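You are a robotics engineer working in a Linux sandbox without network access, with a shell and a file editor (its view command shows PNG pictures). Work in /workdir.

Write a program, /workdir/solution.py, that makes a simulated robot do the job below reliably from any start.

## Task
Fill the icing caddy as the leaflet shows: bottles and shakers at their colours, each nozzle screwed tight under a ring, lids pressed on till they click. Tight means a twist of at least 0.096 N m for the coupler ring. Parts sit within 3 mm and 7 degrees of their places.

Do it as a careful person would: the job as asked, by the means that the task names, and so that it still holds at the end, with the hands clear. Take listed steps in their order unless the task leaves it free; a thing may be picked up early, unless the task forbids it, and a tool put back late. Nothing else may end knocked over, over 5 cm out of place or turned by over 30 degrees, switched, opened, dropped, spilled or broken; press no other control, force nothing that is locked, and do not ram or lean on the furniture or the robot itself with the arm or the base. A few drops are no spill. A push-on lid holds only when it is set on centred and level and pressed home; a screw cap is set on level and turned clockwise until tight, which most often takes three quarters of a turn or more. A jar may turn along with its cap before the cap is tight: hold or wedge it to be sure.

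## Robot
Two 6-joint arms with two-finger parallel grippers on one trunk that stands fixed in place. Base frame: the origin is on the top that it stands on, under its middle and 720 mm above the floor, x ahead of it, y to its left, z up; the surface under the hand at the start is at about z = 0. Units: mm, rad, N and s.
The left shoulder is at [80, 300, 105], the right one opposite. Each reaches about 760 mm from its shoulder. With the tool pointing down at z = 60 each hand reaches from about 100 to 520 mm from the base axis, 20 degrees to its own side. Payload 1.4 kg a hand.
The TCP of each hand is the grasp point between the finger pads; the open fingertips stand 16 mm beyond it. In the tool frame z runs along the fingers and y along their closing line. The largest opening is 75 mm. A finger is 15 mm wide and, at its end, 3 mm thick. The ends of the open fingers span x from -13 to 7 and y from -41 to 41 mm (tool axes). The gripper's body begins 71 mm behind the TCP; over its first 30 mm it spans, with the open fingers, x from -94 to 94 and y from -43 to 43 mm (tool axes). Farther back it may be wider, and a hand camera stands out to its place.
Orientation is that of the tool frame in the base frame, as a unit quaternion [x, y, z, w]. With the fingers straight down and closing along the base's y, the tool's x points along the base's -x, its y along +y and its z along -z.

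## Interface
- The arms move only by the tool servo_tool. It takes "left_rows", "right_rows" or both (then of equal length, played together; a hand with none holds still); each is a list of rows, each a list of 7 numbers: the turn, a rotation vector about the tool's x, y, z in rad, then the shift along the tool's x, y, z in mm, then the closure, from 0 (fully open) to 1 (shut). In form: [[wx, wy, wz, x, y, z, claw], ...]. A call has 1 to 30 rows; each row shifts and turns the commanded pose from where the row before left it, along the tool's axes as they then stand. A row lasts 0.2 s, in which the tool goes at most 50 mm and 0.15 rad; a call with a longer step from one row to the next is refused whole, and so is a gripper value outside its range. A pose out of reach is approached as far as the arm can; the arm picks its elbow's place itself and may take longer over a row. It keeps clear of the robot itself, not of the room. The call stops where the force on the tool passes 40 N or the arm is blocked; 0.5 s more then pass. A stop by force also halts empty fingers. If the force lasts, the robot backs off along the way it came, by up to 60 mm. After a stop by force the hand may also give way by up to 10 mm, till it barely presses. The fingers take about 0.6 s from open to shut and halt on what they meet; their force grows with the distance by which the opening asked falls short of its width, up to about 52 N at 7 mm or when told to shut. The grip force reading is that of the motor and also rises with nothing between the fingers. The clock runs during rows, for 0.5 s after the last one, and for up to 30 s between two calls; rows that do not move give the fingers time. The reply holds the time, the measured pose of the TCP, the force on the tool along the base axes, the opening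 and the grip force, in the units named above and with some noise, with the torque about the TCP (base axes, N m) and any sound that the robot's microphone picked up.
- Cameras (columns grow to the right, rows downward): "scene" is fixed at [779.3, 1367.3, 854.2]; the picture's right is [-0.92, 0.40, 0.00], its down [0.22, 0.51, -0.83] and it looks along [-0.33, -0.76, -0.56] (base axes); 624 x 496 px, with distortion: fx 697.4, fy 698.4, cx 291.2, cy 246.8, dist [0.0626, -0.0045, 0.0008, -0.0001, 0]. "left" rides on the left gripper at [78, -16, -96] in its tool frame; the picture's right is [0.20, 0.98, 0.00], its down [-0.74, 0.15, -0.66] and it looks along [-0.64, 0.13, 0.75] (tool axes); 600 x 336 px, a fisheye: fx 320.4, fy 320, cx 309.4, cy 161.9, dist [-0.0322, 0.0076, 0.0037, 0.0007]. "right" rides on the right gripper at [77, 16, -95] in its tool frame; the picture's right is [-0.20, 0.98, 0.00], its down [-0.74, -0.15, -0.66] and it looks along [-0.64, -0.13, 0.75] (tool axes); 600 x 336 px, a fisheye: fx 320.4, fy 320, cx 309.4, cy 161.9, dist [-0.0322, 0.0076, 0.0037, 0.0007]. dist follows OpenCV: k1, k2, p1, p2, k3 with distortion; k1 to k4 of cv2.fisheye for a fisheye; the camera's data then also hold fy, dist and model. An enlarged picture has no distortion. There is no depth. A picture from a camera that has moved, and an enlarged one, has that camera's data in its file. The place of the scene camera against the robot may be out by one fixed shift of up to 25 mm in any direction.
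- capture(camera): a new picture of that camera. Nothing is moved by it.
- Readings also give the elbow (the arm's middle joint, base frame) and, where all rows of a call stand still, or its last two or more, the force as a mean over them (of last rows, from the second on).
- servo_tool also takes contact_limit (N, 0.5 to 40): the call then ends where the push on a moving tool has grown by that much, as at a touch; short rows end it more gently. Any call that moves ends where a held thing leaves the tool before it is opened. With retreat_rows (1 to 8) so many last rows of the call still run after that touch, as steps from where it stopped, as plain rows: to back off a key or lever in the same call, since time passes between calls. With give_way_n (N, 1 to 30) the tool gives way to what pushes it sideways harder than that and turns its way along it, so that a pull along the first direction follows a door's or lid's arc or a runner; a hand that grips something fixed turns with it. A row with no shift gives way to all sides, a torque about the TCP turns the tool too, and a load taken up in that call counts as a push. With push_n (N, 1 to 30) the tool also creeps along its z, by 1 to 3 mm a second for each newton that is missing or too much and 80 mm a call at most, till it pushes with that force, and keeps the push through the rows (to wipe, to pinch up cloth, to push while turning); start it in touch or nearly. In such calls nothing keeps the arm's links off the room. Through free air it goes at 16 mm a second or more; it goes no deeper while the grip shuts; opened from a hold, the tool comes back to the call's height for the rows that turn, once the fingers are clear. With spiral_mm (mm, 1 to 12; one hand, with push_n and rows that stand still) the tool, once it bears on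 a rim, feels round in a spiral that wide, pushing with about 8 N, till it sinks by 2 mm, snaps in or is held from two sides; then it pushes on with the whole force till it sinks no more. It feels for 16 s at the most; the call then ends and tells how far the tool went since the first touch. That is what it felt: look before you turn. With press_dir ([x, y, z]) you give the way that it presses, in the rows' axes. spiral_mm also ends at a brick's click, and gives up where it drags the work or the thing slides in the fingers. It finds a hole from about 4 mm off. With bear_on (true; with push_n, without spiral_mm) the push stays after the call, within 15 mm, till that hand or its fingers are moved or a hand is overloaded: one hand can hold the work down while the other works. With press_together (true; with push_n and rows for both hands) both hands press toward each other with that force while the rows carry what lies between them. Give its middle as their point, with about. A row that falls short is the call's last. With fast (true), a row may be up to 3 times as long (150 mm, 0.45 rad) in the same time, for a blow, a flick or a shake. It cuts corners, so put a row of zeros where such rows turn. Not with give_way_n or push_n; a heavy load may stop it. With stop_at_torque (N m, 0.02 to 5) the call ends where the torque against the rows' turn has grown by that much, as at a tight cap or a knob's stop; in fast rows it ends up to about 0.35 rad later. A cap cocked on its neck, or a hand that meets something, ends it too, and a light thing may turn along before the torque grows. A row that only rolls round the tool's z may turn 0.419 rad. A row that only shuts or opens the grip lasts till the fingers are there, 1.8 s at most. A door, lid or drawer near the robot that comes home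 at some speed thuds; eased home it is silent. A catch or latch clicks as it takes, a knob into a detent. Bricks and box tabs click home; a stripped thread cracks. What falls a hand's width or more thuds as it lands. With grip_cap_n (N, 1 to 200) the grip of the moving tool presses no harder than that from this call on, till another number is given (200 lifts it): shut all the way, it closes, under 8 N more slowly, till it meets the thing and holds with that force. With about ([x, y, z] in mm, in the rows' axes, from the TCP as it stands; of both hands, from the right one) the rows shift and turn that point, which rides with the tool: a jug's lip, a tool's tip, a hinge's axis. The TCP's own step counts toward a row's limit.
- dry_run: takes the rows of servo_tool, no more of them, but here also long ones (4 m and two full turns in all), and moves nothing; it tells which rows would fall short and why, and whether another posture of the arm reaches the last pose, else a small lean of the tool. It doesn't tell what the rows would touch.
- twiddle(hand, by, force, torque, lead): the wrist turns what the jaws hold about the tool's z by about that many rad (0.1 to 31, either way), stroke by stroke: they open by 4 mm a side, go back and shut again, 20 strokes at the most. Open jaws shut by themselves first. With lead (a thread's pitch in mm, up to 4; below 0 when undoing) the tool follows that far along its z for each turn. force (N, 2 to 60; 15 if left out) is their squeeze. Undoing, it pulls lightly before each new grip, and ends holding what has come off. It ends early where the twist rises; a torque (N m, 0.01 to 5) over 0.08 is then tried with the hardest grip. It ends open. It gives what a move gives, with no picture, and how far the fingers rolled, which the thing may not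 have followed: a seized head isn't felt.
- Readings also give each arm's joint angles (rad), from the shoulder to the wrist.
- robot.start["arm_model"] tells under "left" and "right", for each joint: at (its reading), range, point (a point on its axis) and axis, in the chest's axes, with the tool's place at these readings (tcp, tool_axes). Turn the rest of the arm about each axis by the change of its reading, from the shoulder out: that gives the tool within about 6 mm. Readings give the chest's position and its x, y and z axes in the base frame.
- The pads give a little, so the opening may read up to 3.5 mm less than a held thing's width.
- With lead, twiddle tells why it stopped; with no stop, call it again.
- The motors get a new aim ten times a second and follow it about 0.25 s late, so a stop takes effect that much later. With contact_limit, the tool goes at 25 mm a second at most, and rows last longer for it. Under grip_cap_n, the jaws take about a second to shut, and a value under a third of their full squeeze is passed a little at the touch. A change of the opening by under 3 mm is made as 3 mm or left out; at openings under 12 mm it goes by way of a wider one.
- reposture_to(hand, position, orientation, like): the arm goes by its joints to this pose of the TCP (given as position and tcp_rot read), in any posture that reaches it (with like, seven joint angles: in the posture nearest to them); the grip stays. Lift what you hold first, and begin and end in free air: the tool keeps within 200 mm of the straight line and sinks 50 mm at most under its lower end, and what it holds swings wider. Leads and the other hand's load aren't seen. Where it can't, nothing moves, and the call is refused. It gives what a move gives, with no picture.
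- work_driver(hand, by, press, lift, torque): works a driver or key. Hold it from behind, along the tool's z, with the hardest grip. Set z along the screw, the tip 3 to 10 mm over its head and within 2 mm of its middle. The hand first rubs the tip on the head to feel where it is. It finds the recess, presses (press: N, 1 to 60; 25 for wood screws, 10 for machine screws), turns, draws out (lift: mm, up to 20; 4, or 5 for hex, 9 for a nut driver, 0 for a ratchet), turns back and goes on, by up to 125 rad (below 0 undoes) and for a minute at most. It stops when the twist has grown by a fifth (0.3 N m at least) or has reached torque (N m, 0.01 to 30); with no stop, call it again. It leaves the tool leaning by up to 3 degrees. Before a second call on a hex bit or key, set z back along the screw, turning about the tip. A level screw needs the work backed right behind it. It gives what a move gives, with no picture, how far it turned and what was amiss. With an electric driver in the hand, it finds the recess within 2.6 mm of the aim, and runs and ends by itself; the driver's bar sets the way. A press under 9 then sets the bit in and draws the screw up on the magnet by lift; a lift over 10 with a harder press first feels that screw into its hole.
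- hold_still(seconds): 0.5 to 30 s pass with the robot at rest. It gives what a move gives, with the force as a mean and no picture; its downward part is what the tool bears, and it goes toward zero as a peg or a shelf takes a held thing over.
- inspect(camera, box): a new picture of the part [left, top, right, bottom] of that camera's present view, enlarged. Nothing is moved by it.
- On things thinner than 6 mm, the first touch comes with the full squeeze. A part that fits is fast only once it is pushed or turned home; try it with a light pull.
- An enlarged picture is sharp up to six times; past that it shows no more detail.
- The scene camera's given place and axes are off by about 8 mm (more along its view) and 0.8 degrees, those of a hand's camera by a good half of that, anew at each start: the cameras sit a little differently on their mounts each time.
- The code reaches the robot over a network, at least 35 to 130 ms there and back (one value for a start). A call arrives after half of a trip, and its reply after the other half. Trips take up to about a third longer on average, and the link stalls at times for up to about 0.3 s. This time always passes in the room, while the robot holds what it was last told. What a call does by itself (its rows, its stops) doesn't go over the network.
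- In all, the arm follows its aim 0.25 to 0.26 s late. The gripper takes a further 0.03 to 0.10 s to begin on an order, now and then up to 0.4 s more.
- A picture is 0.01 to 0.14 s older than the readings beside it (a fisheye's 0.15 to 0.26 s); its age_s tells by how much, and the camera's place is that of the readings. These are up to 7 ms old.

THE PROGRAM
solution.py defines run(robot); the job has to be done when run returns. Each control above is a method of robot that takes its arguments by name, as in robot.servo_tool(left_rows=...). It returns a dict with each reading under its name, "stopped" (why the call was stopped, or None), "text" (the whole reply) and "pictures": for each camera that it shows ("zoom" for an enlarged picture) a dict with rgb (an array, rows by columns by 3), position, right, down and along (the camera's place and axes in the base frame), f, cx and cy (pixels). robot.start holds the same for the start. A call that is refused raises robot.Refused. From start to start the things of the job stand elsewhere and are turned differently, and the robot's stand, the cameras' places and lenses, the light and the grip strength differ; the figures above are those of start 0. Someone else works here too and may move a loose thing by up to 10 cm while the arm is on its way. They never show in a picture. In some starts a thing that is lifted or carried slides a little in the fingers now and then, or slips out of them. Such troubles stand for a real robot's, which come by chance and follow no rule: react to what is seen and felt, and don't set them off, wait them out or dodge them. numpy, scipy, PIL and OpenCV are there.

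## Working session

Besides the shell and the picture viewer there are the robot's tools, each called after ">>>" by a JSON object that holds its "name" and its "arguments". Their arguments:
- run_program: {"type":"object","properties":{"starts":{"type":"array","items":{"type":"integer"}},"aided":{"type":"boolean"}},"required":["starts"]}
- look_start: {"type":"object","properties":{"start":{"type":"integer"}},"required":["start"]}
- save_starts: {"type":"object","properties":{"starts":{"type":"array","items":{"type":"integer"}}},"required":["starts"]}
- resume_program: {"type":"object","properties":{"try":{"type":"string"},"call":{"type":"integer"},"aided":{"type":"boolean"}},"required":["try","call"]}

Start 0 reads:
time: 0.0
left_position: [398.2, 293.6, 113.2]
left_tcp_rot: [-0.003, 1.0, -0.006, -0.004]
left_wrist_force: [-0.7, -0.6, -0.6]
left_moment: [-0.02, -0.03, -0.02]
left_opening: 75.0
left_grip_force: 0.1
left_joint angles: [0.01, 0.438, 0.0, 1.337, 1.374, 1.559, 0.016]
left_elbow: [192.0, 298.9, 344.1]
right_position: [387.7, -219.4, 121.2]
right_tcp_rot: [-0.004, 1.0, 0.005, -0.011]
right_wrist_force: [-0.6, 0.0, 0.6]
right_moment: [-0.01, 0.03, -0.03]
right_opening: 75.0
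right_grip_force: 0.1
right_joint angles: [0.208, 0.445, 0.0, 1.299, 1.419, 1.557, 0.199]
right_elbow: [191.0, -272.2, 343.0]
chest position: [0.1, -0.2, 105.1]
chest axes: [[1.0, 0.0, 0.0], [0.0, 1.0, 0.0], [0.0, 0.0, 1.0]]
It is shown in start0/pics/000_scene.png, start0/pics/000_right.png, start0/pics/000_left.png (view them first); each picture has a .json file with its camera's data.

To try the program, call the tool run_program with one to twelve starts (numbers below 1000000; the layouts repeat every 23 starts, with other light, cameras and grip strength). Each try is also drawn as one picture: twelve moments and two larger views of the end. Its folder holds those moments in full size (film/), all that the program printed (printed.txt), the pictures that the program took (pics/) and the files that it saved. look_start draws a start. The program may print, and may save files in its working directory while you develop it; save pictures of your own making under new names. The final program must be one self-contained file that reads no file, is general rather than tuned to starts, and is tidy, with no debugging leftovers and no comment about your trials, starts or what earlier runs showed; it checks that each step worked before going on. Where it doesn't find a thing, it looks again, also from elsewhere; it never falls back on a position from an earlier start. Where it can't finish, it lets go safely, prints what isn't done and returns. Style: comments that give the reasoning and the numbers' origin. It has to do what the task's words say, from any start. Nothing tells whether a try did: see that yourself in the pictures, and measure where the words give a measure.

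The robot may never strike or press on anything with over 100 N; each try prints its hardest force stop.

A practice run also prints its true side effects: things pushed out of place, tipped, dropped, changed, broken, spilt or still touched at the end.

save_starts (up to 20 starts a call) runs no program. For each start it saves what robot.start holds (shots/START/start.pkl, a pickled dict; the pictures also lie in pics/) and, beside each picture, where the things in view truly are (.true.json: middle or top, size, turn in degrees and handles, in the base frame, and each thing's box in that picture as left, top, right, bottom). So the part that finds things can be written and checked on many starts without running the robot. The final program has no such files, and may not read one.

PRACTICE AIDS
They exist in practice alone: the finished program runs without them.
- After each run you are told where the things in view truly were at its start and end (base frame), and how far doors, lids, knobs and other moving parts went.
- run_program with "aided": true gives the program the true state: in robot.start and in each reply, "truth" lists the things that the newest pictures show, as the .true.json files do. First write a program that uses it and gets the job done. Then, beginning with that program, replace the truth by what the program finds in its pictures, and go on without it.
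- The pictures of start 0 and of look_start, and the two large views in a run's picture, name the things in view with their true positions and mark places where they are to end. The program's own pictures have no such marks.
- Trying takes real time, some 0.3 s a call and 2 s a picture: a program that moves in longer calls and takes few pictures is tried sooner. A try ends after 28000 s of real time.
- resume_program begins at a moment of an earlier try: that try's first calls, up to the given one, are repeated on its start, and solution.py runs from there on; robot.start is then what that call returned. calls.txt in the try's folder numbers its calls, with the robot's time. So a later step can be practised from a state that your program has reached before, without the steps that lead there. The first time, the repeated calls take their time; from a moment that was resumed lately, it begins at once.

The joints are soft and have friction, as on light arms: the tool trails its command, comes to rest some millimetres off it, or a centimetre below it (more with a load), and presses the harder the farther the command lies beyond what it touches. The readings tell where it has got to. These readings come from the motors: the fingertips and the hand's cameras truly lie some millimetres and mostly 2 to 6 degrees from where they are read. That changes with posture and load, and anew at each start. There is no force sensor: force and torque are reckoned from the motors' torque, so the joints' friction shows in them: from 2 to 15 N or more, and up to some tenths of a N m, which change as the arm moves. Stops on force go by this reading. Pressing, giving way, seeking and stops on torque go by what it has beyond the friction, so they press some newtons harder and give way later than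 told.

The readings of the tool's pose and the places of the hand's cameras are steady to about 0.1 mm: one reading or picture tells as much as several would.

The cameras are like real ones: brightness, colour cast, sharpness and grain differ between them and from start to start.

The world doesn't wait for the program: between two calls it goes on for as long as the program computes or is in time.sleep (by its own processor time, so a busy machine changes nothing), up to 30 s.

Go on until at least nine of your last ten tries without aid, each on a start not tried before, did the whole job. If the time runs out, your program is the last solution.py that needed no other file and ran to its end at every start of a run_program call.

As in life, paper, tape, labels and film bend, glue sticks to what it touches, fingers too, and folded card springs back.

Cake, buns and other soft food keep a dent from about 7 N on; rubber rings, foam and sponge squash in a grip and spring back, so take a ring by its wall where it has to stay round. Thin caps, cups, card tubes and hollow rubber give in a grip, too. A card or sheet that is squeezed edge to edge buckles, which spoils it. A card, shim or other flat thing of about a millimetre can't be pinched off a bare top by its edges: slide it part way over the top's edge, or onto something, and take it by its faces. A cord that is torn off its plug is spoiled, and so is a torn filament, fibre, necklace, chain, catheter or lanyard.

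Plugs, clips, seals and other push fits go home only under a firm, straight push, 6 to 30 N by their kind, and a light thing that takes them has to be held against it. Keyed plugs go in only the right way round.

```bash
cd /workdir; ls -laR . | head -60; nproc; free -g; python3 -V
```

```text
.:
total 16
drwxr-xr-x  4 agent agent 4096 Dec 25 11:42 .
drwxr-xr-x 22 root  root  4096 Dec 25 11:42 ..
drwxr-xr-x  2 agent agent 4096 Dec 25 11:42 pics
drwxr-xr-x  3 agent agent 4096 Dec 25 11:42 start0

./pics:
total 8
drwxr-xr-x 2 agent agent 4096 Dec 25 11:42 .
drwxr-xr-x 4 agent agent 4096 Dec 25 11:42 ..

./start0:
total 12
drwxr-xr-x 3 agent agent 4096 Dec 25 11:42 .
drwxr-xr-x 4 agent agent 4096 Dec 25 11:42 ..
drwxr-xr-x 2 agent agent 4096 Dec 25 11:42 pics

./start0/pics:
total 1020
drwxr-xr-x 2 agent agent   4096 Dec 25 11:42 .
drwxr-xr-x 3 agent agent   4096 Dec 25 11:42 ..
-rw-r--r-- 1 agent agent    272 Jan  1  1970 000_left.json
-rw-r--r-- 1 agent agent 291131 Jan  1  1970 000_left.png
-rw-r--r-- 1 agent agent    272 Jan  1  1970 000_right.json
-rw-r--r-- 1 agent agent 244598 Jan  1  1970 000_right.png
-rw-r--r-- 1 agent agent    274 Jan  1  1970 000_scene.json
-rw-r--r-- 1 agent agent 480022 Jan  1  1970 000_scene.png
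2
               total        used        free      shared  buff/cache   available
Mem:               3           0           3           0           0           3
Swap:              0           0           0
Python 3.13.15
```

View /workdir/start0/pics/000_scene.png

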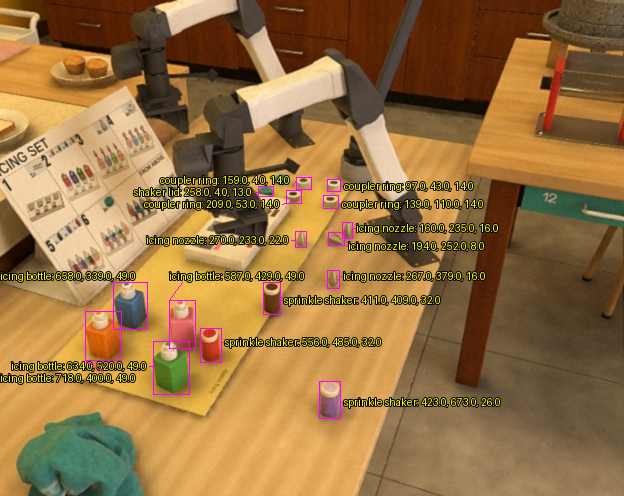

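View /workdir/start0/pics/000_left.png

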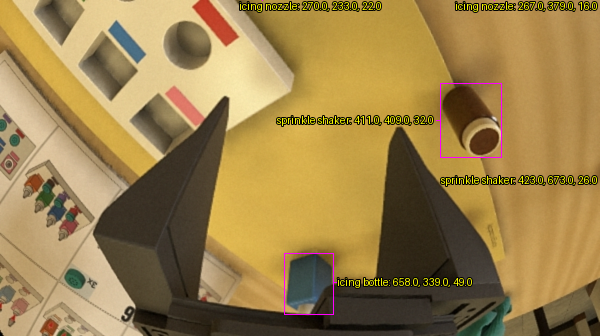

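View /workdir/start0/pics/000_right.png

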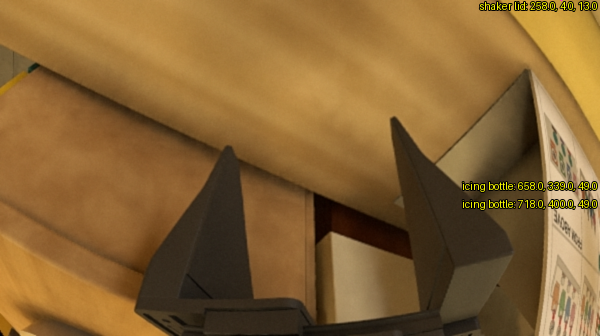

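>>> {"name": "save_starts", "arguments": {"starts": [0,1,2,3,4,5,6,7,8,9,10,11,12,13,14,15,16,17,18,19]}}

```text
shots/0: start.pkl, pics/000_scene.true.json, pics/000_right.true.json, pics/000_left.true.json
shots/1: start.pkl, pics/000_scene.true.json, pics/000_right.true.json, pics/000_left.true.json
shots/2: start.pkl, pics/000_scene.true.json, pics/000_right.true.json, pics/000_left.true.json
shots/3: start.pkl, pics/000_scene.true.json, pics/000_right.true.json, pics/000_left.true.json
shots/4: start.pkl, pics/000_scene.true.json, pics/000_right.true.json, pics/000_left.true.json
shots/5: start.pkl, pics/000_scene.true.json, pics/000_right.true.json, pics/000_left.true.json
shots/6: start.pkl, pics/000_scene.true.json, pics/000_right.true.json, pics/000_left.true.json
shots/7: start.pkl, pics/000_scene.true.json, pics/000_right.true.json, pics/000_left.true.json
shots/8: start.pkl, pics/000_scene.true.json, pics/000_right.true.json, pics/000_left.true.json
shots/9: start.pkl, pics/000_scene.true.json, pics/000_right.true.json, pics/000_left.true.json
shots/10: start.pkl, pics/000_scene.true.json, pics/000_right.true.json, pics/000_left.true.json
shots/11: start.pkl, pics/000_scene.true.json, pics/000_right.true.json, pics/000_left.true.json
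shots/12: start.pkl, pics/000_scene.true.json, pics/000_right.true.json, pics/000_left.true.json
shots/13: start.pkl, pics/000_scene.true.json, pics/000_right.true.json, pics/000_left.true.json
shots/14: start.pkl, pics/000_scene.true.json, pics/000_right.true.json, pics/000_left.true.json
shots/15: start.pkl, pics/000_scene.true.json, pics/000_right.true.json, pics/000_left.true.json
shots/16: start.pkl, pics/000_scene.true.json, pics/000_right.true.json, pics/000_left.true.json
shots/17: start.pkl, pics/000_scene.true.json, pics/000_right.true.json, pics/000_left.true.json
shots/18: start.pkl, pics/000_scene.true.json, pics/000_right.true.json, pics/000_left.true.json
shots/19: start.pkl, pics/000_scene.true.json, pics/000_right.true.json, pics/000_left.true.json
```

```bash
cd /workdir; cat start0/pics/*.json; pip list 2>/dev/null
```

```text
{"position": [320.6, 278.1, 209.2], "right": [-0.2098, 0.9777, -0.0111], "down": [0.7425, 0.1668, 0.6488], "along": [0.6362, 0.1279, -0.7608], "f": 320.4, "cx": 309.4, "cy": 161.9, "fy": 320.0, "dist": [-0.0322, 0.0076, 0.0037, 0.0007], "model": "fisheye", "age_s": 0.198}{"position": [312.9, -204.9, 219.0], "right": [0.1931, 0.9812, 0.0042], "down": [0.7542, -0.1511, 0.639], "along": [0.6276, -0.1203, -0.7692], "f": 320.4, "cx": 309.4, "cy": 161.9, "fy": 320.0, "dist": [-0.0322, 0.0076, 0.0037, 0.0007], "model": "fisheye", "age_s": 0.223}{"position": [779.3, 1367.3, 854.2], "right": [-0.9153, 0.4027, 0.0], "down": [0.2245, 0.5103, -0.8302], "along": [-0.3343, -0.7599, -0.5575], "f": 697.4, "cx": 291.2, "cy": 246.8, "fy": 698.4, "dist": [0.0626, -0.0045, 0.0008, -0.0001, 0], "model": "radial", "age_s": 0.08}
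```

>>> {"name": "save_starts", "arguments": {"starts": [20,21,22,23,24,25,26,27,28,29,30,31,32,33,34,35,36,37,38,39]}}

```text
shots/20: start.pkl, pics/000_scene.true.json, pics/000_right.true.json, pics/000_left.true.json
shots/21: start.pkl, pics/000_scene.true.json, pics/000_right.true.json, pics/000_left.true.json
shots/22: start.pkl, pics/000_scene.true.json, pics/000_right.true.json, pics/000_left.true.json
shots/23: start.pkl, pics/000_scene.true.json, pics/000_right.true.json, pics/000_left.true.json
shots/24: start.pkl, pics/000_scene.true.json, pics/000_right.true.json, pics/000_left.true.json
shots/25: start.pkl, pics/000_scene.true.json, pics/000_right.true.json, pics/000_left.true.json
shots/26: start.pkl, pics/000_scene.true.json, pics/000_right.true.json, pics/000_left.true.json
shots/27: start.pkl, pics/000_scene.true.json, pics/000_right.true.json, pics/000_left.true.json
shots/28: start.pkl, pics/000_scene.true.json, pics/000_right.true.json, pics/000_left.true.json
shots/29: start.pkl, pics/000_scene.true.json, pics/000_right.true.json, pics/000_left.true.json
shots/30: start.pkl, pics/000_scene.true.json, pics/000_right.true.json, pics/000_left.true.json
shots/31: start.pkl, pics/000_scene.true.json, pics/000_right.true.json, pics/000_left.true.json
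shots/32: start.pkl, pics/000_scene.true.json, pics/000_right.true.json, pics/000_left.true.json
shots/33: start.pkl, pics/000_scene.true.json, pics/000_right.true.json, pics/000_left.true.json
shots/34: start.pkl, pics/000_scene.true.json, pics/000_right.true.json, pics/000_left.true.json
shots/35: start.pkl, pics/000_scene.true.json, pics/000_right.true.json, pics/000_left.true.json
shots/36: start.pkl, pics/000_scene.true.json, pics/000_right.true.json, pics/000_left.true.json
shots/37: start.pkl, pics/000_scene.true.json, pics/000_right.true.json, pics/000_left.true.json
shots/38: start.pkl, pics/000_scene.true.json, pics/000_right.true.json, pics/000_left.true.json
shots/39: start.pkl, pics/000_scene.true.json, pics/000_right.true.json, pics/000_left.true.json
```

```bash
cd /workdir; ls -la shots/0 shots/0/pics; cat shots/0/pics/000_scene.true.json; echo; python3 -c "
import pickle,pprint
d=pickle.load(open('shots/0/start.pkl','rb'))
for k,v in d.items():
    if k=='pictures':
        for c,p in v.items(): print(c,{a:(b if a!='rgb' else b.shape) for a,b in p.items()})
    else: print(k,':',v)
"; python3 -c "
import numpy,scipy,cv2,PIL;print(numpy.__version__,scipy.__version__,cv2.__version__,PIL.__version__)"; python3 -c "import matplotlib"; python3 -c "import torch"; python3 -c "import sklearn"; which gcc g++ cc
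```

```text
shots/0:
total 2108
drwxr-xr-x  3 agent agent    4096 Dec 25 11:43 .
drwxr-xr-x 42 agent agent    4096 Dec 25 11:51 ..
drwxr-xr-x  2 agent agent    4096 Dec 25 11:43 pics
-rw-r--r--  1 agent agent 2143078 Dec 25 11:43 start.pkl

shots/0/pics:
total 1048
drwxr-xr-x 2 agent agent   4096 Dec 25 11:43 .
drwxr-xr-x 3 agent agent   4096 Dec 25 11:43 ..
-rw-r--r-- 1 agent agent    272 Jan  1  1970 000_left.json
-rw-r--r-- 1 agent agent 297877 Jan  1  1970 000_left.png
-rw-r--r-- 1 agent agent   2387 Jan  1  1970 000_left.true.json
-rw-r--r-- 1 agent agent    272 Jan  1  1970 000_right.json
-rw-r--r-- 1 agent agent 255600 Jan  1  1970 000_right.png
-rw-r--r-- 1 agent agent   2328 Jan  1  1970 000_right.true.json
-rw-r--r-- 1 agent agent    274 Jan  1  1970 000_scene.json
-rw-r--r-- 1 agent agent 481531 Jan  1  1970 000_scene.png
-rw-r--r-- 1 agent agent   2703 Jan  1  1970 000_scene.true.json
{"time_s": 0.0, "things": [{"name": "sprinkle shaker", "centre": [423.0, 673.0, 26.0], "size": [32.0, 32.0, 52.0], "yaw": 99.0, "tilt": 0, "foot_top_z": [0.0, 52.0], "box": [319, 381, 340, 418]}, {"name": "icing bottle", "centre": [587.0, 429.0, 49.0], "size": [40.0, 40.0, 86.0], "yaw": -18.0, "tilt": 0, "foot_top_z": [6.0, 92.0], "box": [169, 300, 195, 348]}, {"name": "icing nozzle", "centre": [267.0, 379.0, 16.0], "size": [24.0, 22.0, 32.0], "yaw": 74.0, "tilt": 0, "foot_top_z": [0.0, 32.0], "box": [327, 270, 339, 288]}, {"name": "icing bottle", "centre": [658.0, 339.0, 49.0], "size": [40.0, 40.0, 86.0], "yaw": -135.0, "tilt": 0, "foot_top_z": [6.0, 92.0], "box": [113, 282, 147, 329]}, {"name": "icing nozzle", "centre": [160.0, 235.0, 16.0], "size": [24.0, 22.0, 32.0], "yaw": 90.0, "tilt": 0, "foot_top_z": [0.0, 32.0], "box": [342, 222, 352, 238]}, {"name": "icing bottle", "centre":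 [634.0, 520.0, 49.0], "size": [40.0, 40.0, 86.0], "yaw": 33.0, "tilt": 0, "foot_top_z": [6.0, 92.0], "box": [153, 341, 189, 394]}, {"name": "icing nozzle", "centre": [270.0, 233.0, 22.0], "size": [24.0, 22.0, 32.0], "yaw": 160.0, "tilt": 0, "foot_top_z": [6.0, 38.0], "box": [295, 231, 306, 247]}, {"name": "icing bottle", "centre": [718.0, 400.0, 49.0], "size": [40.0, 40.0, 86.0], "yaw": -135.0, "tilt": 0, "foot_top_z": [6.0, 92.0], "box": [85, 311, 121, 360]}, {"name": "icing nozzle", "centre": [194.0, 252.0, 8.0], "size": [24.0, 22.0, 32.0], "yaw": -135.0, "tilt": 105, "foot_top_z": [-12.0, 27.0], "box": [328, 232, 344, 245]}, {"name": "sprinkle shaker", "centre": [556.0, 485.0, 32.0], "size": [32.0, 32.0, 52.0], "yaw": 55.0, "tilt": 0, "foot_top_z": [6.0, 58.0], "box": [200, 328, 221, 362]}, {"name": "sprinkle shaker", "centre": [411.0, 409.0, 32.0], "size": [32.0, 32.0, 52.0], "yaw": -151.0, "tilt": 0, "foot_top_z": [6.0, 58.0], "box": [263, 282, 280, 314]}, {"name": "coupler ring", "centre": [209.0, 53.0, 14.0], "size": [34.0, 34.0, 15.0], "yaw": -135.0, "tilt": 0, "foot_top_z": [6.0, 21.0], "box": [286, 190, 301, 203]}, {"name": "coupler ring", "centre": [159.0, 4.0, 14.0], "size": [34.0, 34.0, 15.0], "yaw": -135.0, "tilt": 0, "foot_top_z": [6.0, 21.0], "box": [296, 177, 311, 189]}, {"name": "coupler ring", "centre": [139.0, 110.0, 14.0], "size": [34.0, 34.0, 15.0], "yaw": 178.0, "tilt": 0, "foot_top_z": [6.0, 21.0], "box": [323, 195, 338, 208]}, {"name": "coupler ring", "centre": [97.0, 43.0, 14.0], "size": [34.0, 34.0, 15.0], "yaw": -42.0, "tilt": 0, "foot_top_z": [6.0, 21.0], "box": [327, 179, 340, 191]}, {"name": "shaker lid", "centre": [258.0, 4.0, 13.0], "size": [34.0, 34.0, 13.0], "yaw": -135.0, "tilt": 0, "foot_top_z": [6.0, 19.0], "box": [258, 186, 273, 196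]}]}
stopped : None
text : time: 0.0
left_position: [398.2, 293.6, 113.2]
left_tcp_rot: [-0.003, 1.0, -0.006, -0.004]
left_wrist_force: [-0.7, -0.6, -0.6]
left_moment: [-0.02, -0.03, -0.02]
left_opening: 75.0
left_grip_force: 0.1
left_joint angles: [0.01, 0.438, 0.0, 1.337, 1.374, 1.559, 0.016]
left_elbow: [192.0, 298.9, 344.1]
right_position: [387.7, -219.4, 121.2]
right_tcp_rot: [-0.004, 1.0, 0.005, -0.011]
right_wrist_force: [-0.6, 0.0, 0.6]
right_moment: [-0.01, 0.03, -0.03]
right_opening: 75.0
right_grip_force: 0.1
right_joint angles: [0.208, 0.445, 0.0, 1.299, 1.419, 1.557, 0.199]
right_elbow: [191.0, -272.2, 343.0]
chest position: [0.1, -0.2, 105.1]
chest axes: [[1.0, 0.0, 0.0], [0.0, 1.0, 0.0], [0.0, 0.0, 1.0]]
time : 0.0
left_position : [398.2, 293.6, 113.2]
left_tcp_rot : [-0.003, 1.0, -0.006, -0.004]
left_wrist_force : [-0.7, -0.6, -0.6]
left_moment : [-0.02, -0.03, -0.02]
left_opening : 75.0
left_grip_force : 0.1
left_joint angles : [0.01, 0.438, 0.0, 1.337, 1.374, 1.559, 0.016]
left_elbow : [192.0, 298.9, 344.1]
right_position : [387.7, -219.4, 121.2]
right_tcp_rot : [-0.004, 1.0, 0.005, -0.011]
right_wrist_force : [-0.6, 0.0, 0.6]
right_moment : [-0.01, 0.03, -0.03]
right_opening : 75.0
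right_grip_force : 0.1
right_joint angles : [0.208, 0.445, 0.0, 1.299, 1.419, 1.557, 0.199]
right_elbow : [191.0, -272.2, 343.0]
chest position : [0.1, -0.2, 105.1]
chest axes : [[1.0, 0.0, 0.0], [0.0, 1.0, 0.0], [0.0, 0.0, 1.0]]
scene {'position': array([ 779.3, 1367.3,  854.2]), 'right': array([-0.9153,  0.4027,  0.    ]), 'down': array([ 0.2245,  0.5103, -0.8302]), 'along': array([-0.3343, -0.7599, -0.5575]), 'f': 697.4, 'cx': 291.2, 'cy': 246.8, 'fy': 698.4, 'dist': array([ 0.0626, -0.0045,  0.0008, -0.0001,  0.    ]), 'model': 'radial', 'age_s': 0.08, 'rgb': (496, 624, 3)}
right {'position': array([ 312.9, -204.9,  219. ]), 'right': array([0.1931, 0.9812, 0.0042]), 'down': array([ 0.7542, -0.1511,  0.639 ]), 'along': array([ 0.6276, -0.1203, -0.7692]), 'f': 320.4, 'cx': 309.4, 'cy': 161.9, 'fy': 320.0, 'dist': array([-0.0322,  0.0076,  0.0037,  0.0007]), 'model': 'fisheye', 'age_s': 0.223, 'rgb': (336, 600, 3)}
left {'position': array([320.6, 278.1, 209.2]), 'right': array([-0.2098,  0.9777, -0.0111]), 'down': array([0.7425, 0.1668, 0.6488]), 'along': array([ 0.6362,  0.1279, -0.7608]), 'f': 320.4, 'cx': 309.4, 'cy': 161.9, 'fy': 320.0, 'dist': array([-0.0322,  0.0076,  0.0037,  0.0007]), 'model': 'fisheye', 'age_s': 0.198, 'rgb': (336, 600, 3)}
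arm_model : {'left': {'at': [0.01047, 0.4386, 0.0, 1.3371, 1.37427, 1.55858, 0.01623], 'range': [[-2.58309, 3.01942], [-1.53589, 2.05949], [0.0, 0.0], [0.03491, 3.05433], [-1.53589, 1.53589], [0.03491, 3.10669], [-2.05949, 2.05949]], 'point': [[60.0, 300.0, -40.9], [80.0, 299.8, 0.0], [80.0, 299.8, 0.0], [192.1, 298.6, 239.1], [444.2, 295.9, 248.0], [483.0, 295.5, 173.6], [443.2, 295.5, 138.7]], 'axis': [[0.0, 0.0, -1.0], [0.0106, 0.9999, 0.0], [0.0, 0.0, 0.0], [0.0106, 0.9999, 0.0], [0.0106, 0.9999, 0.0], [0.9999, -0.0106, -0.0083], [0.0084, 0.0121, 0.9999]], 'slides': [False, False, False, False, False, False, False], 'tcp': [398.1, 293.7, 8.1], 'tool_axes': [[-1.0, -0.0057, 0.0085], [-0.0058, 0.9999, -0.0121], [-0.0084, -0.0121, -0.9999]]}, 'right': {'at': [0.20822, 0.44471, 0.0, 1.29818, 1.41878, 1.55666, 0.19967], 'range': [[-2.58309, 3.01942], [-1.53589, 2.05949], [0.0, 0.0], [0.03491, 3.05433], [-1.53589, 1.53589], [0.03491, 3.10669], [-2.05949, 2.05949]], 'point': [[60.0, -300.0, -40.9], [79.6, -295.8, 0.0], [79.6, -295.8, 0.0], [190.7, -272.4, 238.4], [436.9, -220.3, 255.5], [474.1, -212.5, 180.7], [434.7, -220.3, 146.2]], 'axis': [[0.0, 0.0, 1.0], [-0.2067, 0.9784, 0.0], [0.0, 0.0, 0.0], [-0.2067, 0.9784, 0.0], [-0.2067, 0.9784, 0.0], [-0.9782, -0.2067, 0.0201], [-0.0225, 0.0097, -0.9997]], 'slides': [False, False, False, False, False, False, False], 'tcp': [387.7, -219.4, 16.2], 'tool_axes': [[-0.9997, -0.0086, 0.0225], [-0.0084, 0.9999, 0.0099], [-0.0225, 0.0097, -0.9997]]}}
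2.3.5 1.16.1 4.12.0 12.3.0Traceback (most recent call last):
  File "<string>", line 1, in <module>
    import matplotlib
ModuleNotFoundError: No module named 'matplotlib'
Traceback (most recent call last):
  File "<string>", line 1, in <module>
    import torch
ModuleNotFoundError: No module named 'torch'
Traceback (most recent call last):
  File "<string>", line 1, in <module>
    import sklearn
ModuleNotFoundError: No module named 'sklearn'
which: no gcc in (/usr/local/sbin:/usr/local/bin:/usr/sbin:/usr/bin:/sbin:/bin)
which: no g++ in (/usr/local/sbin:/usr/local/bin:/usr/sbin:/usr/bin:/sbin:/bin)
which: no cc in (/usr/local/sbin:/usr/local/bin:/usr/sbin:/usr/bin:/sbin:/bin)
```

```bash
cd /workdir; mkdir -p v tools; cat > tools/mont.py <<'E'
import sys,cv2,numpy as np
def mont(files,cols,scale=1.0,labels=None):
    ims=[cv2.imread(f) if isinstance(f,str) else f for f in files]
    h=max(i.shape[0] for i in ims); w=max(i.shape[1] for i in ims)
    out=[]
    for k,i in enumerate(ims):
        o=np.zeros((h,w,3),np.uint8); o[:i.shape[0],:i.shape[1]]=i
        o=cv2.resize(o,None,fx=scale,fy=scale,interpolation=cv2.INTER_CUBIC if scale>1 else cv2.INTER_AREA)
        lab=labels[k] if labels else (files[k][-28:] if isinstance(files[k],str) else str(k))
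        cv2.putText(o,lab,(4,14),0,0.45,(0,0,0),3);cv2.putText(o,lab,(4,14),0,0.45,(255,255,255),1)
        out.append(o)
    while len(out)%cols: out.append(np.zeros_like(out[0]))
    return np.vstack([np.hstack(out[i:i+cols]) for i in range(0,len(out),cols)])
if __name__=='__main__':
    cv2.imwrite(sys.argv[1],mont(sys.argv[4:],int(sys.argv[2]),float(sys.argv[3])))
E
python3 tools/mont.py v/a.png 3 1 shots/{1,2,3,4,5,6}/pics/000_scene.png
python3 tools/mont.py v/b.png 3 1 shots/{7,8,9,10,11,12}/pics/000_scene.png
python3 tools/mont.py v/c.png 1 2.5 shots/0/pics/000_scene.png
```

```text
(no output)
```

View /workdir/v/a.png

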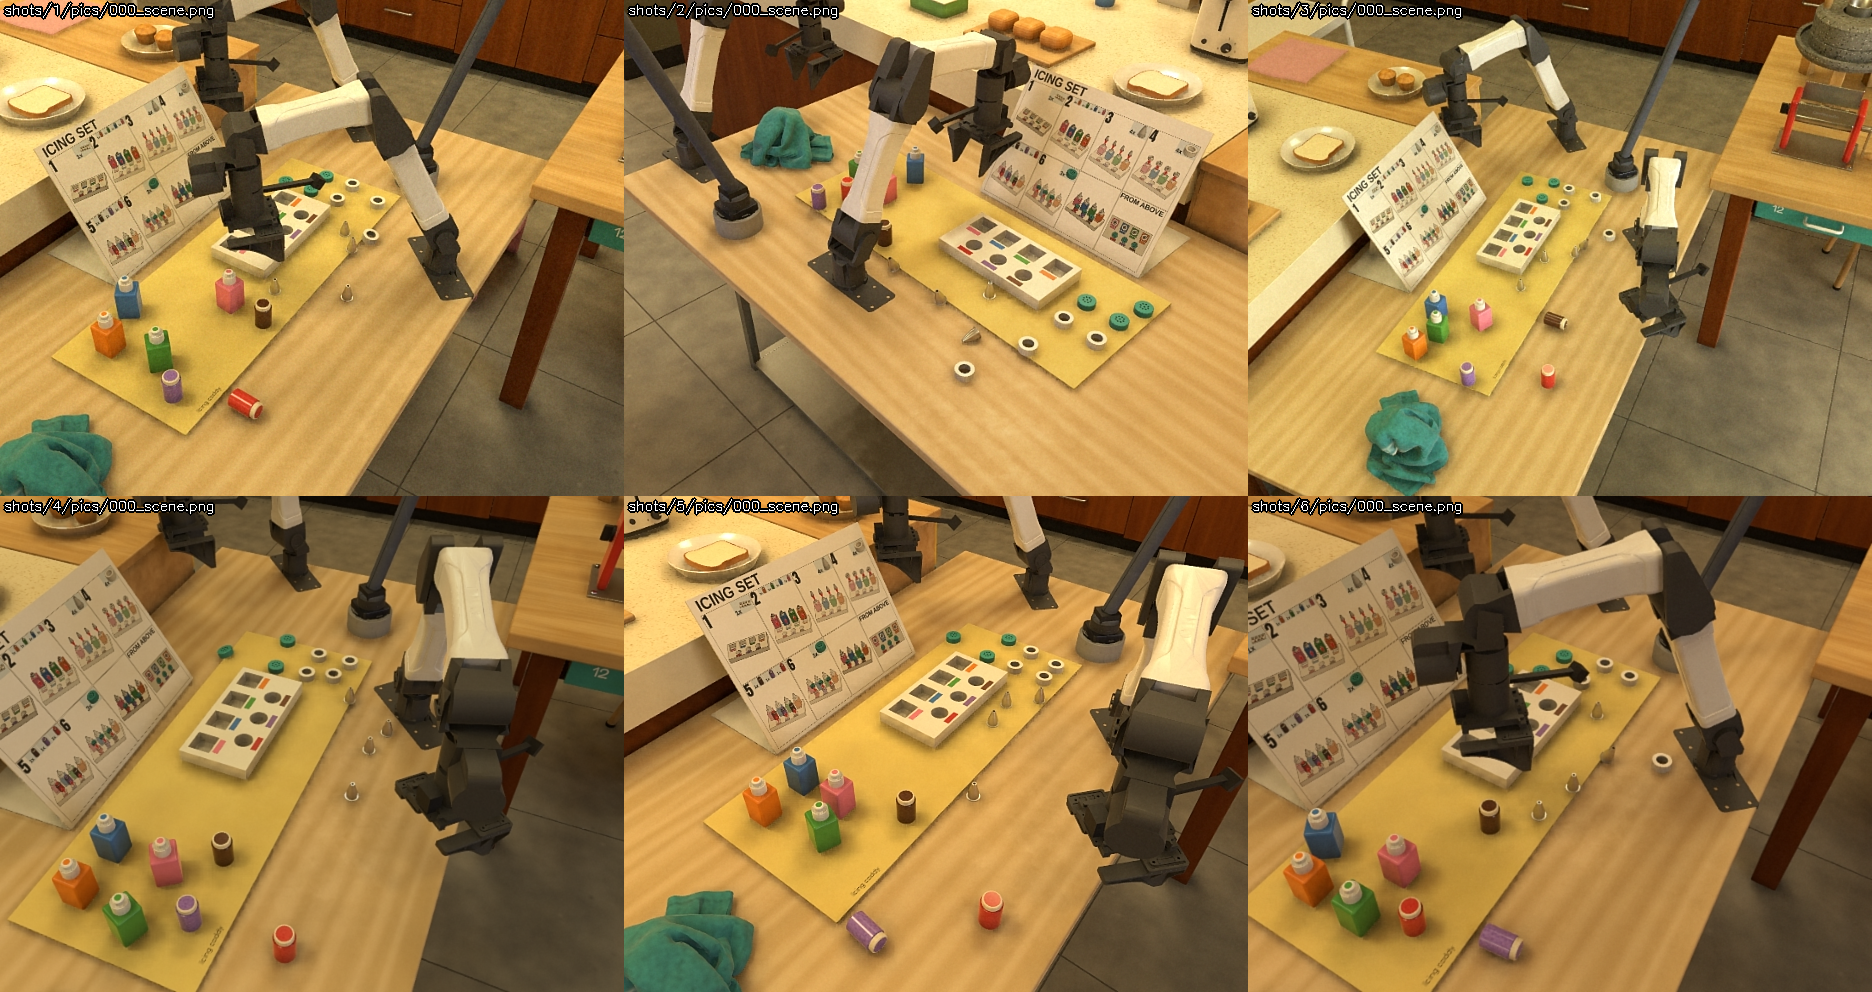

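View /workdir/v/c.png

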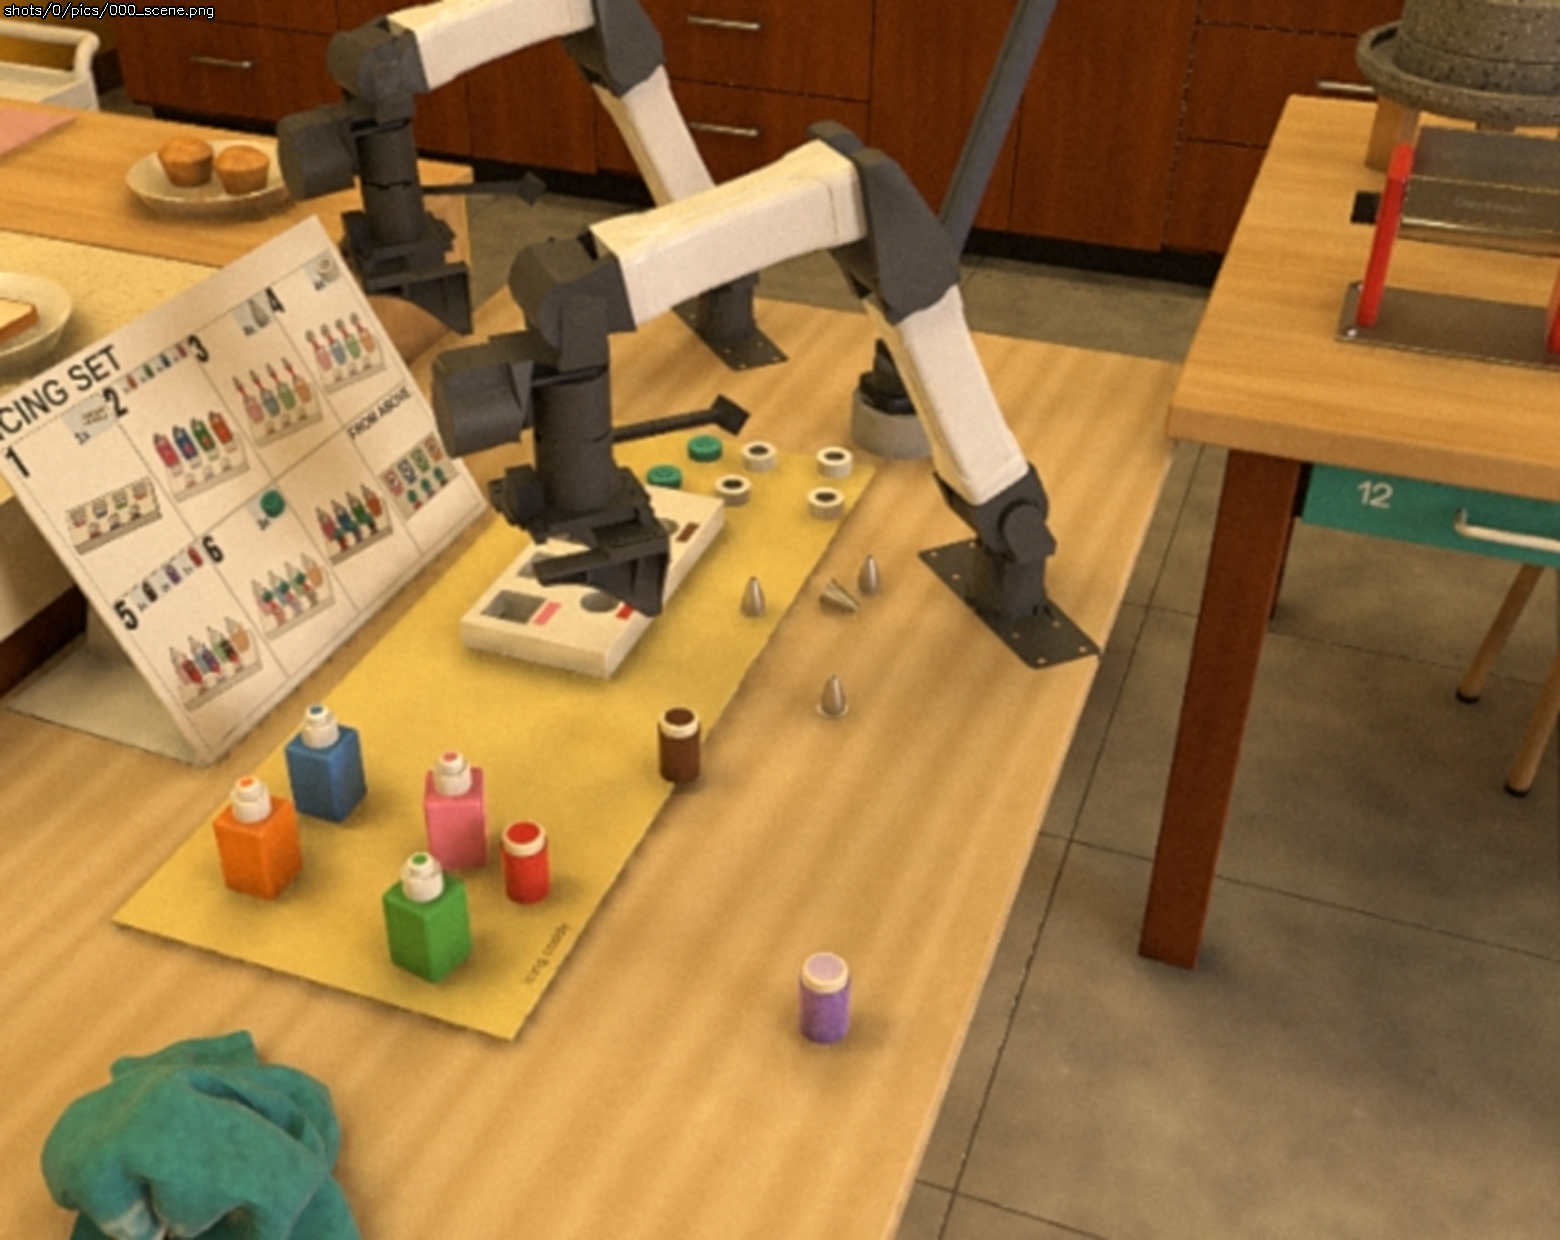

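```bash
cd /workdir; python3 tools/mont.py v/b.png 4 0.8 shots/{7,8,9,10,11,12,13,14,15,16,17,18}/pics/000_scene.png
python3 - <<'E'
import json,glob,pickle
import numpy as np
for s in range(40):
    T={}
    for c in ['scene','left','right']:
        for t in json.load(open(f'shots/{s}/pics/000_{c}.true.json'))['things']:
            T[(t['name'],tuple(t['centre']))]=t
    d=pickle.load(open(f'shots/{s}/start.pkl','rb'))
    o=''
    for k in sorted(T):
        t=T[k]
        o+=f" {t['name'].split()[-1][:3]}({t['centre'][0]:.0f},{t['centre'][1]:.0f},{t['centre'][2]:.0f}"+(f",T{t['tilt']}" if t['tilt'] else '')+")"
    if s<26: print(s,len(T),'cam',d['pictures']['scene']['position'].round(),round(d['pictures']['scene']['f']),o)
E
```

```text
0 16 cam [ 779. 1367.  854.] 697  rin(97,43,14) rin(139,110,14) rin(159,4,14) rin(209,53,14) bot(587,429,49) bot(634,520,49) bot(658,339,49) bot(718,400,49) noz(160,235,16) noz(194,252,8,T105) noz(267,379,16) noz(270,233,22) lid(258,4,13) sha(411,409,32) sha(423,673,26) sha(556,485,32)
1 16 cam [ 599. 1292.  944.] 697  rin(122,81,14) rin(159,4,14) rin(174,193,11,T12) rin(209,53,14) bot(496,334,49) bot(636,453,49) bot(681,315,49) bot(718,400,49) noz(223,166,22) noz(223,222,22) noz(271,354,16) noz(406,314,22) lid(258,4,13) sha(444,395,32) sha(507,577,16,T90) sha(620,528,32)
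2 16 cam [ -538. -1132.   905.] 697  rin(45,-623,8) rin(163,-662,14) rin(260,-735,14) rin(260,-665,14) bot(290,-145,49) bot(290,-60,49) bot(362,-30,49) bot(394,-134,49) noz(111,-574,8,T105) noz(138,-468,19,T19) noz(139,-336,19,T20) noz(218,-524,22) lid(330,-665,13) sha(164,-66,32) sha(182,-265,32) sha(229,-89,32)
3 16 cam [ 809. 1478. 1294.] 697  rin(110,53,14) rin(139,215,8) rin(170,-6,14) rin(209,53,14) bot(564,402,49) bot(658,339,49) bot(670,405,49) bot(731,433,49) noz(219,234,19,T21) noz(257,256,22) noz(341,246,22) noz(435,322,22) lid(258,4,13) sha(394,464,16,T90) sha(473,618,26) sha(640,554,32)
4 16 cam [ 608. 1046.  803.] 609  rin(110,124,14) rin(159,74,14) rin(161,151,14) rin(209,124,14) bot(591,485,49) bot(658,410,49) bot(663,553,49) bot(718,470,49) noz(133,332,16) noz(159,226,22) noz(185,360,16) noz(263,447,16) lid(258,74,13) sha(473,664,26) sha(505,489,32) sha(581,574,32)
5 16 cam [ 550. 1024.  732.] 561  rin(121,64,14) rin(159,4,14) rin(159,103,14) rin(209,53,14) bot(597,400,49) bot(622,464,49) bot(658,339,49) bot(718,400,49) noz(187,165,22) noz(256,170,22) noz(296,223,22) noz(371,399,16) lid(258,4,13) sha(396,628,26) sha(490,433,32) sha(567,633,16,T90)
6 16 cam [544. 928. 765.] 602  rin(125,54,14) rin(149,280,8) rin(159,4,14) rin(220,43,14) bot(598,400,49) bot(658,460,49) bot(699,330,49) bot(718,400,49) noz(218,138,22) noz(232,248,19,T20) noz(313,298,22) noz(381,342,22) lid(289,-5,13) sha(460,346,32) sha(482,540,16,T90) sha(589,486,32)
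7 16 cam [ -523. -1137.   973.] 697  rin(178,-594,14) rin(210,-760,14) rin(260,-735,14) rin(260,-665,14) bot(264,-69,49) bot(309,-145,49) bot(375,-60,49) bot(399,-129,49) noz(61,-470,16) noz(108,-622,16) noz(135,-316,16) noz(152,-528,22) lid(330,-665,13) sha(168,-83,32) sha(201,-261,32) sha(205,-30,32)
8 16 cam [ 614. 1134.  743.] 611  rin(119,136,14) rin(159,74,14) rin(178,167,14) rin(209,124,14) bot(597,470,49) bot(673,410,49) bot(690,546,49) bot(718,470,49) noz(164,405,16) noz(210,350,16) noz(258,238,22) noz(379,416,22) lid(260,64,13) sha(466,518,32) sha(470,650,26) sha(642,591,32)
9 16 cam [687. 930. 820.] 548  rin(99,78,14) rin(130,142,12,T15) rin(156,-16,14) rin(209,53,14) bot(598,400,49) bot(657,460,49) bot(658,339,49) bot(740,442,49) noz(161,183,16) noz(250,148,22) noz(335,286,22) noz(387,314,22) lid(258,4,13) sha(432,589,26) sha(443,402,32) sha(499,649,26)
10 16 cam [ -263. -1011.  1211.] 697  rin(137,-684,11,T12) rin(190,-735,14) rin(260,-735,14) rin(260,-665,14) bot(290,-145,49) bot(290,-60,49) bot(375,-60,49) bot(396,-147,49) noz(72,-547,16) noz(113,-539,8,T105) noz(130,-426,16) noz(137,-318,19,T17) lid(330,-665,13) sha(106,-72,26) sha(163,-166,32) sha(205,-100,32)
11 16 cam [ 648. 1058.  638.] 601  rin(110,32,14) rin(124,130,13,T19) rin(159,4,14) rin(200,36,14) bot(537,382,49) bot(668,347,49) bot(675,489,49) bot(732,449,49) noz(210,302,16) noz(223,166,22) noz(288,287,22) noz(435,351,22) lid(258,4,13) sha(421,537,26) sha(529,618,26) sha(576,476,32)
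12 16 cam [ 442. 1052.  737.] 605  rin(110,53,14) rin(118,130,11,T15) rin(159,4,14) rin(209,53,14) bot(534,368,49) bot(658,339,49) bot(660,433,49) bot(718,400,49) noz(197,129,22) noz(235,220,22) noz(255,350,16) noz(376,363,22) lid(258,4,13) sha(441,625,26) sha(447,414,32) sha(585,567,32)
13 16 cam [488. 962. 884.] 512  rin(121,143,11,T11) rin(176,8,14) rin(197,112,14) rin(209,53,14) bot(564,416,49) bot(642,472,49) bot(689,315,49) bot(716,431,49) noz(141,250,16) noz(261,285,16) noz(265,209,22) noz(384,332,22) lid(278,1,13) sha(491,392,32) sha(549,531,32) sha(609,624,26)
14 16 cam [569. 969. 743.] 540  rin(60,148,8) rin(133,-11,14) rin(182,105,14) rin(209,53,14) bot(597,400,49) bot(658,460,49) bot(684,406,49) bot(697,300,49) noz(137,226,16) noz(145,202,8,T104) noz(340,286,22) noz(392,305,22) lid(258,4,13) sha(475,356,32) sha(533,513,32) sha(548,616,16,T90)
15 16 cam [726. 980. 658.] 614  rin(101,86,14) rin(118,16,14) rin(136,168,14) rin(171,69,14) bot(512,419,49) bot(554,508,49) bot(622,375,49) bot(682,435,49) noz(177,226,22) noz(230,244,22) noz(248,282,22) noz(365,383,22) lid(235,13,13) sha(324,498,26) sha(453,619,26) sha(530,579,32)
16 16 cam [519. 874. 985.] 488  rin(110,124,14) rin(139,198,14) rin(159,74,14) rin(209,124,14) bot(525,433,49) bot(651,567,49) bot(700,471,49) bot(720,382,49) noz(253,313,22) noz(264,247,22) noz(294,428,16) noz(302,330,22) lid(284,54,13) sha(449,463,32) sha(569,562,32) sha(615,651,32)
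17 16 cam [-232.  182.  910.] 517  rin(117,80,14) rin(159,4,14) rin(185,204,11,T12) rin(209,53,14) bot(517,361,49) bot(658,339,49) bot(665,502,49) bot(716,437,49) noz(148,270,16) noz(219,348,16) noz(239,223,22) noz(391,406,19,T21) lid(258,19,13) sha(473,456,32) sha(558,524,32) sha(580,577,32)
18 16 cam [ 399. 1132.  714.] 657  rin(168,107,14) rin(192,207,11,T13) rin(193,22,14) rin(244,88,14) bot(593,435,49) bot(717,380,49) bot(717,528,49) bot(758,462,49) noz(231,284,8,T105) noz(278,346,16) noz(354,323,22) noz(395,423,16) lid(313,21,13) sha(510,412,32) sha(575,642,16,T90) sha(638,520,32)
19 16 cam [ -311. -1315.   880.] 697  rin(19,-693,8) rin(205,-756,14) rin(260,-735,14) rin(269,-672,14) bot(261,-188,49) bot(352,-43,49) bot(405,-134,49) noz(139,-405,19,T19) noz(151,-538,22) noz(170,-589,22) noz(170,-327,22) lid(330,-735,13) lid(330,-665,13) sha(9,-99,26) sha(89,14,26) sha(165,-214,32)
20 16 cam [ 682.  341. 1089.] 443  rin(115,-10,14) rin(115,60,14) rin(135,110,11,T14) rin(185,-10,14) bot(689,-18,49) bot(705,-125,49) bot(780,-109,49) bot(788,-28,49) noz(214,188,16) noz(336,165,16) noz(487,189,16) lid(110,-98,13) lid(185,-80,13) sha(618,268,26) sha(774,82,32) sha(776,185,26)
21 16 cam [ 515. 1054.  848.] 593  rin(110,124,14) rin(159,74,14) rin(194,366,8) rin(209,124,14) bot(515,426,49) bot(657,530,49) bot(658,410,49) bot(692,464,49) noz(180,297,8,T105) noz(233,216,22) noz(330,334,22) noz(383,377,22) lid(252,83,13) sha(419,682,26) sha(479,507,32) sha(579,569,32)
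22 16 cam [ 547. 1125. 1168.] 697  rin(66,90,11,T11) rin(148,-8,14) rin(196,141,14) rin(229,49,14) bot(512,349,49) bot(658,339,49) bot(662,426,49) bot(718,400,49) noz(169,252,16) noz(199,327,16) noz(200,253,8,T105) noz(437,311,22) lid(258,4,13) sha(274,520,26) sha(562,483,32) sha(663,535,32)
23 16 cam [ 529. 1308. 1041.] 697  rin(97,43,14) rin(139,110,14) rin(159,4,14) rin(209,53,14) bot(587,429,49) bot(634,520,49) bot(658,339,49) bot(718,400,49) noz(160,235,16) noz(194,252,8,T105) noz(267,379,16) noz(270,233,22) lid(258,4,13) sha(411,409,32) sha(423,673,26) sha(556,485,32)
24 16 cam [ 894. 1270.  815.] 697  rin(122,81,14) rin(159,4,14) rin(174,193,11,T12) rin(209,53,14) bot(496,334,49) bot(636,453,49) bot(681,315,49) bot(718,400,49) noz(223,166,22) noz(223,222,22) noz(271,354,16) noz(406,314,22) lid(258,4,13) sha(444,395,32) sha(507,577,16,T90) sha(620,528,32)
25 16 cam [ -311. -1097.  1110.] 697  rin(45,-623,8) rin(163,-662,14) rin(260,-735,14) rin(260,-665,14) bot(290,-145,49) bot(290,-60,49) bot(362,-30,49) bot(394,-134,49) noz(111,-574,8,T105) noz(138,-468,19,T19) noz(139,-336,19,T20) noz(218,-524,22) lid(330,-665,13) sha(164,-66,32) sha(182,-265,32) sha(229,-89,32)
```

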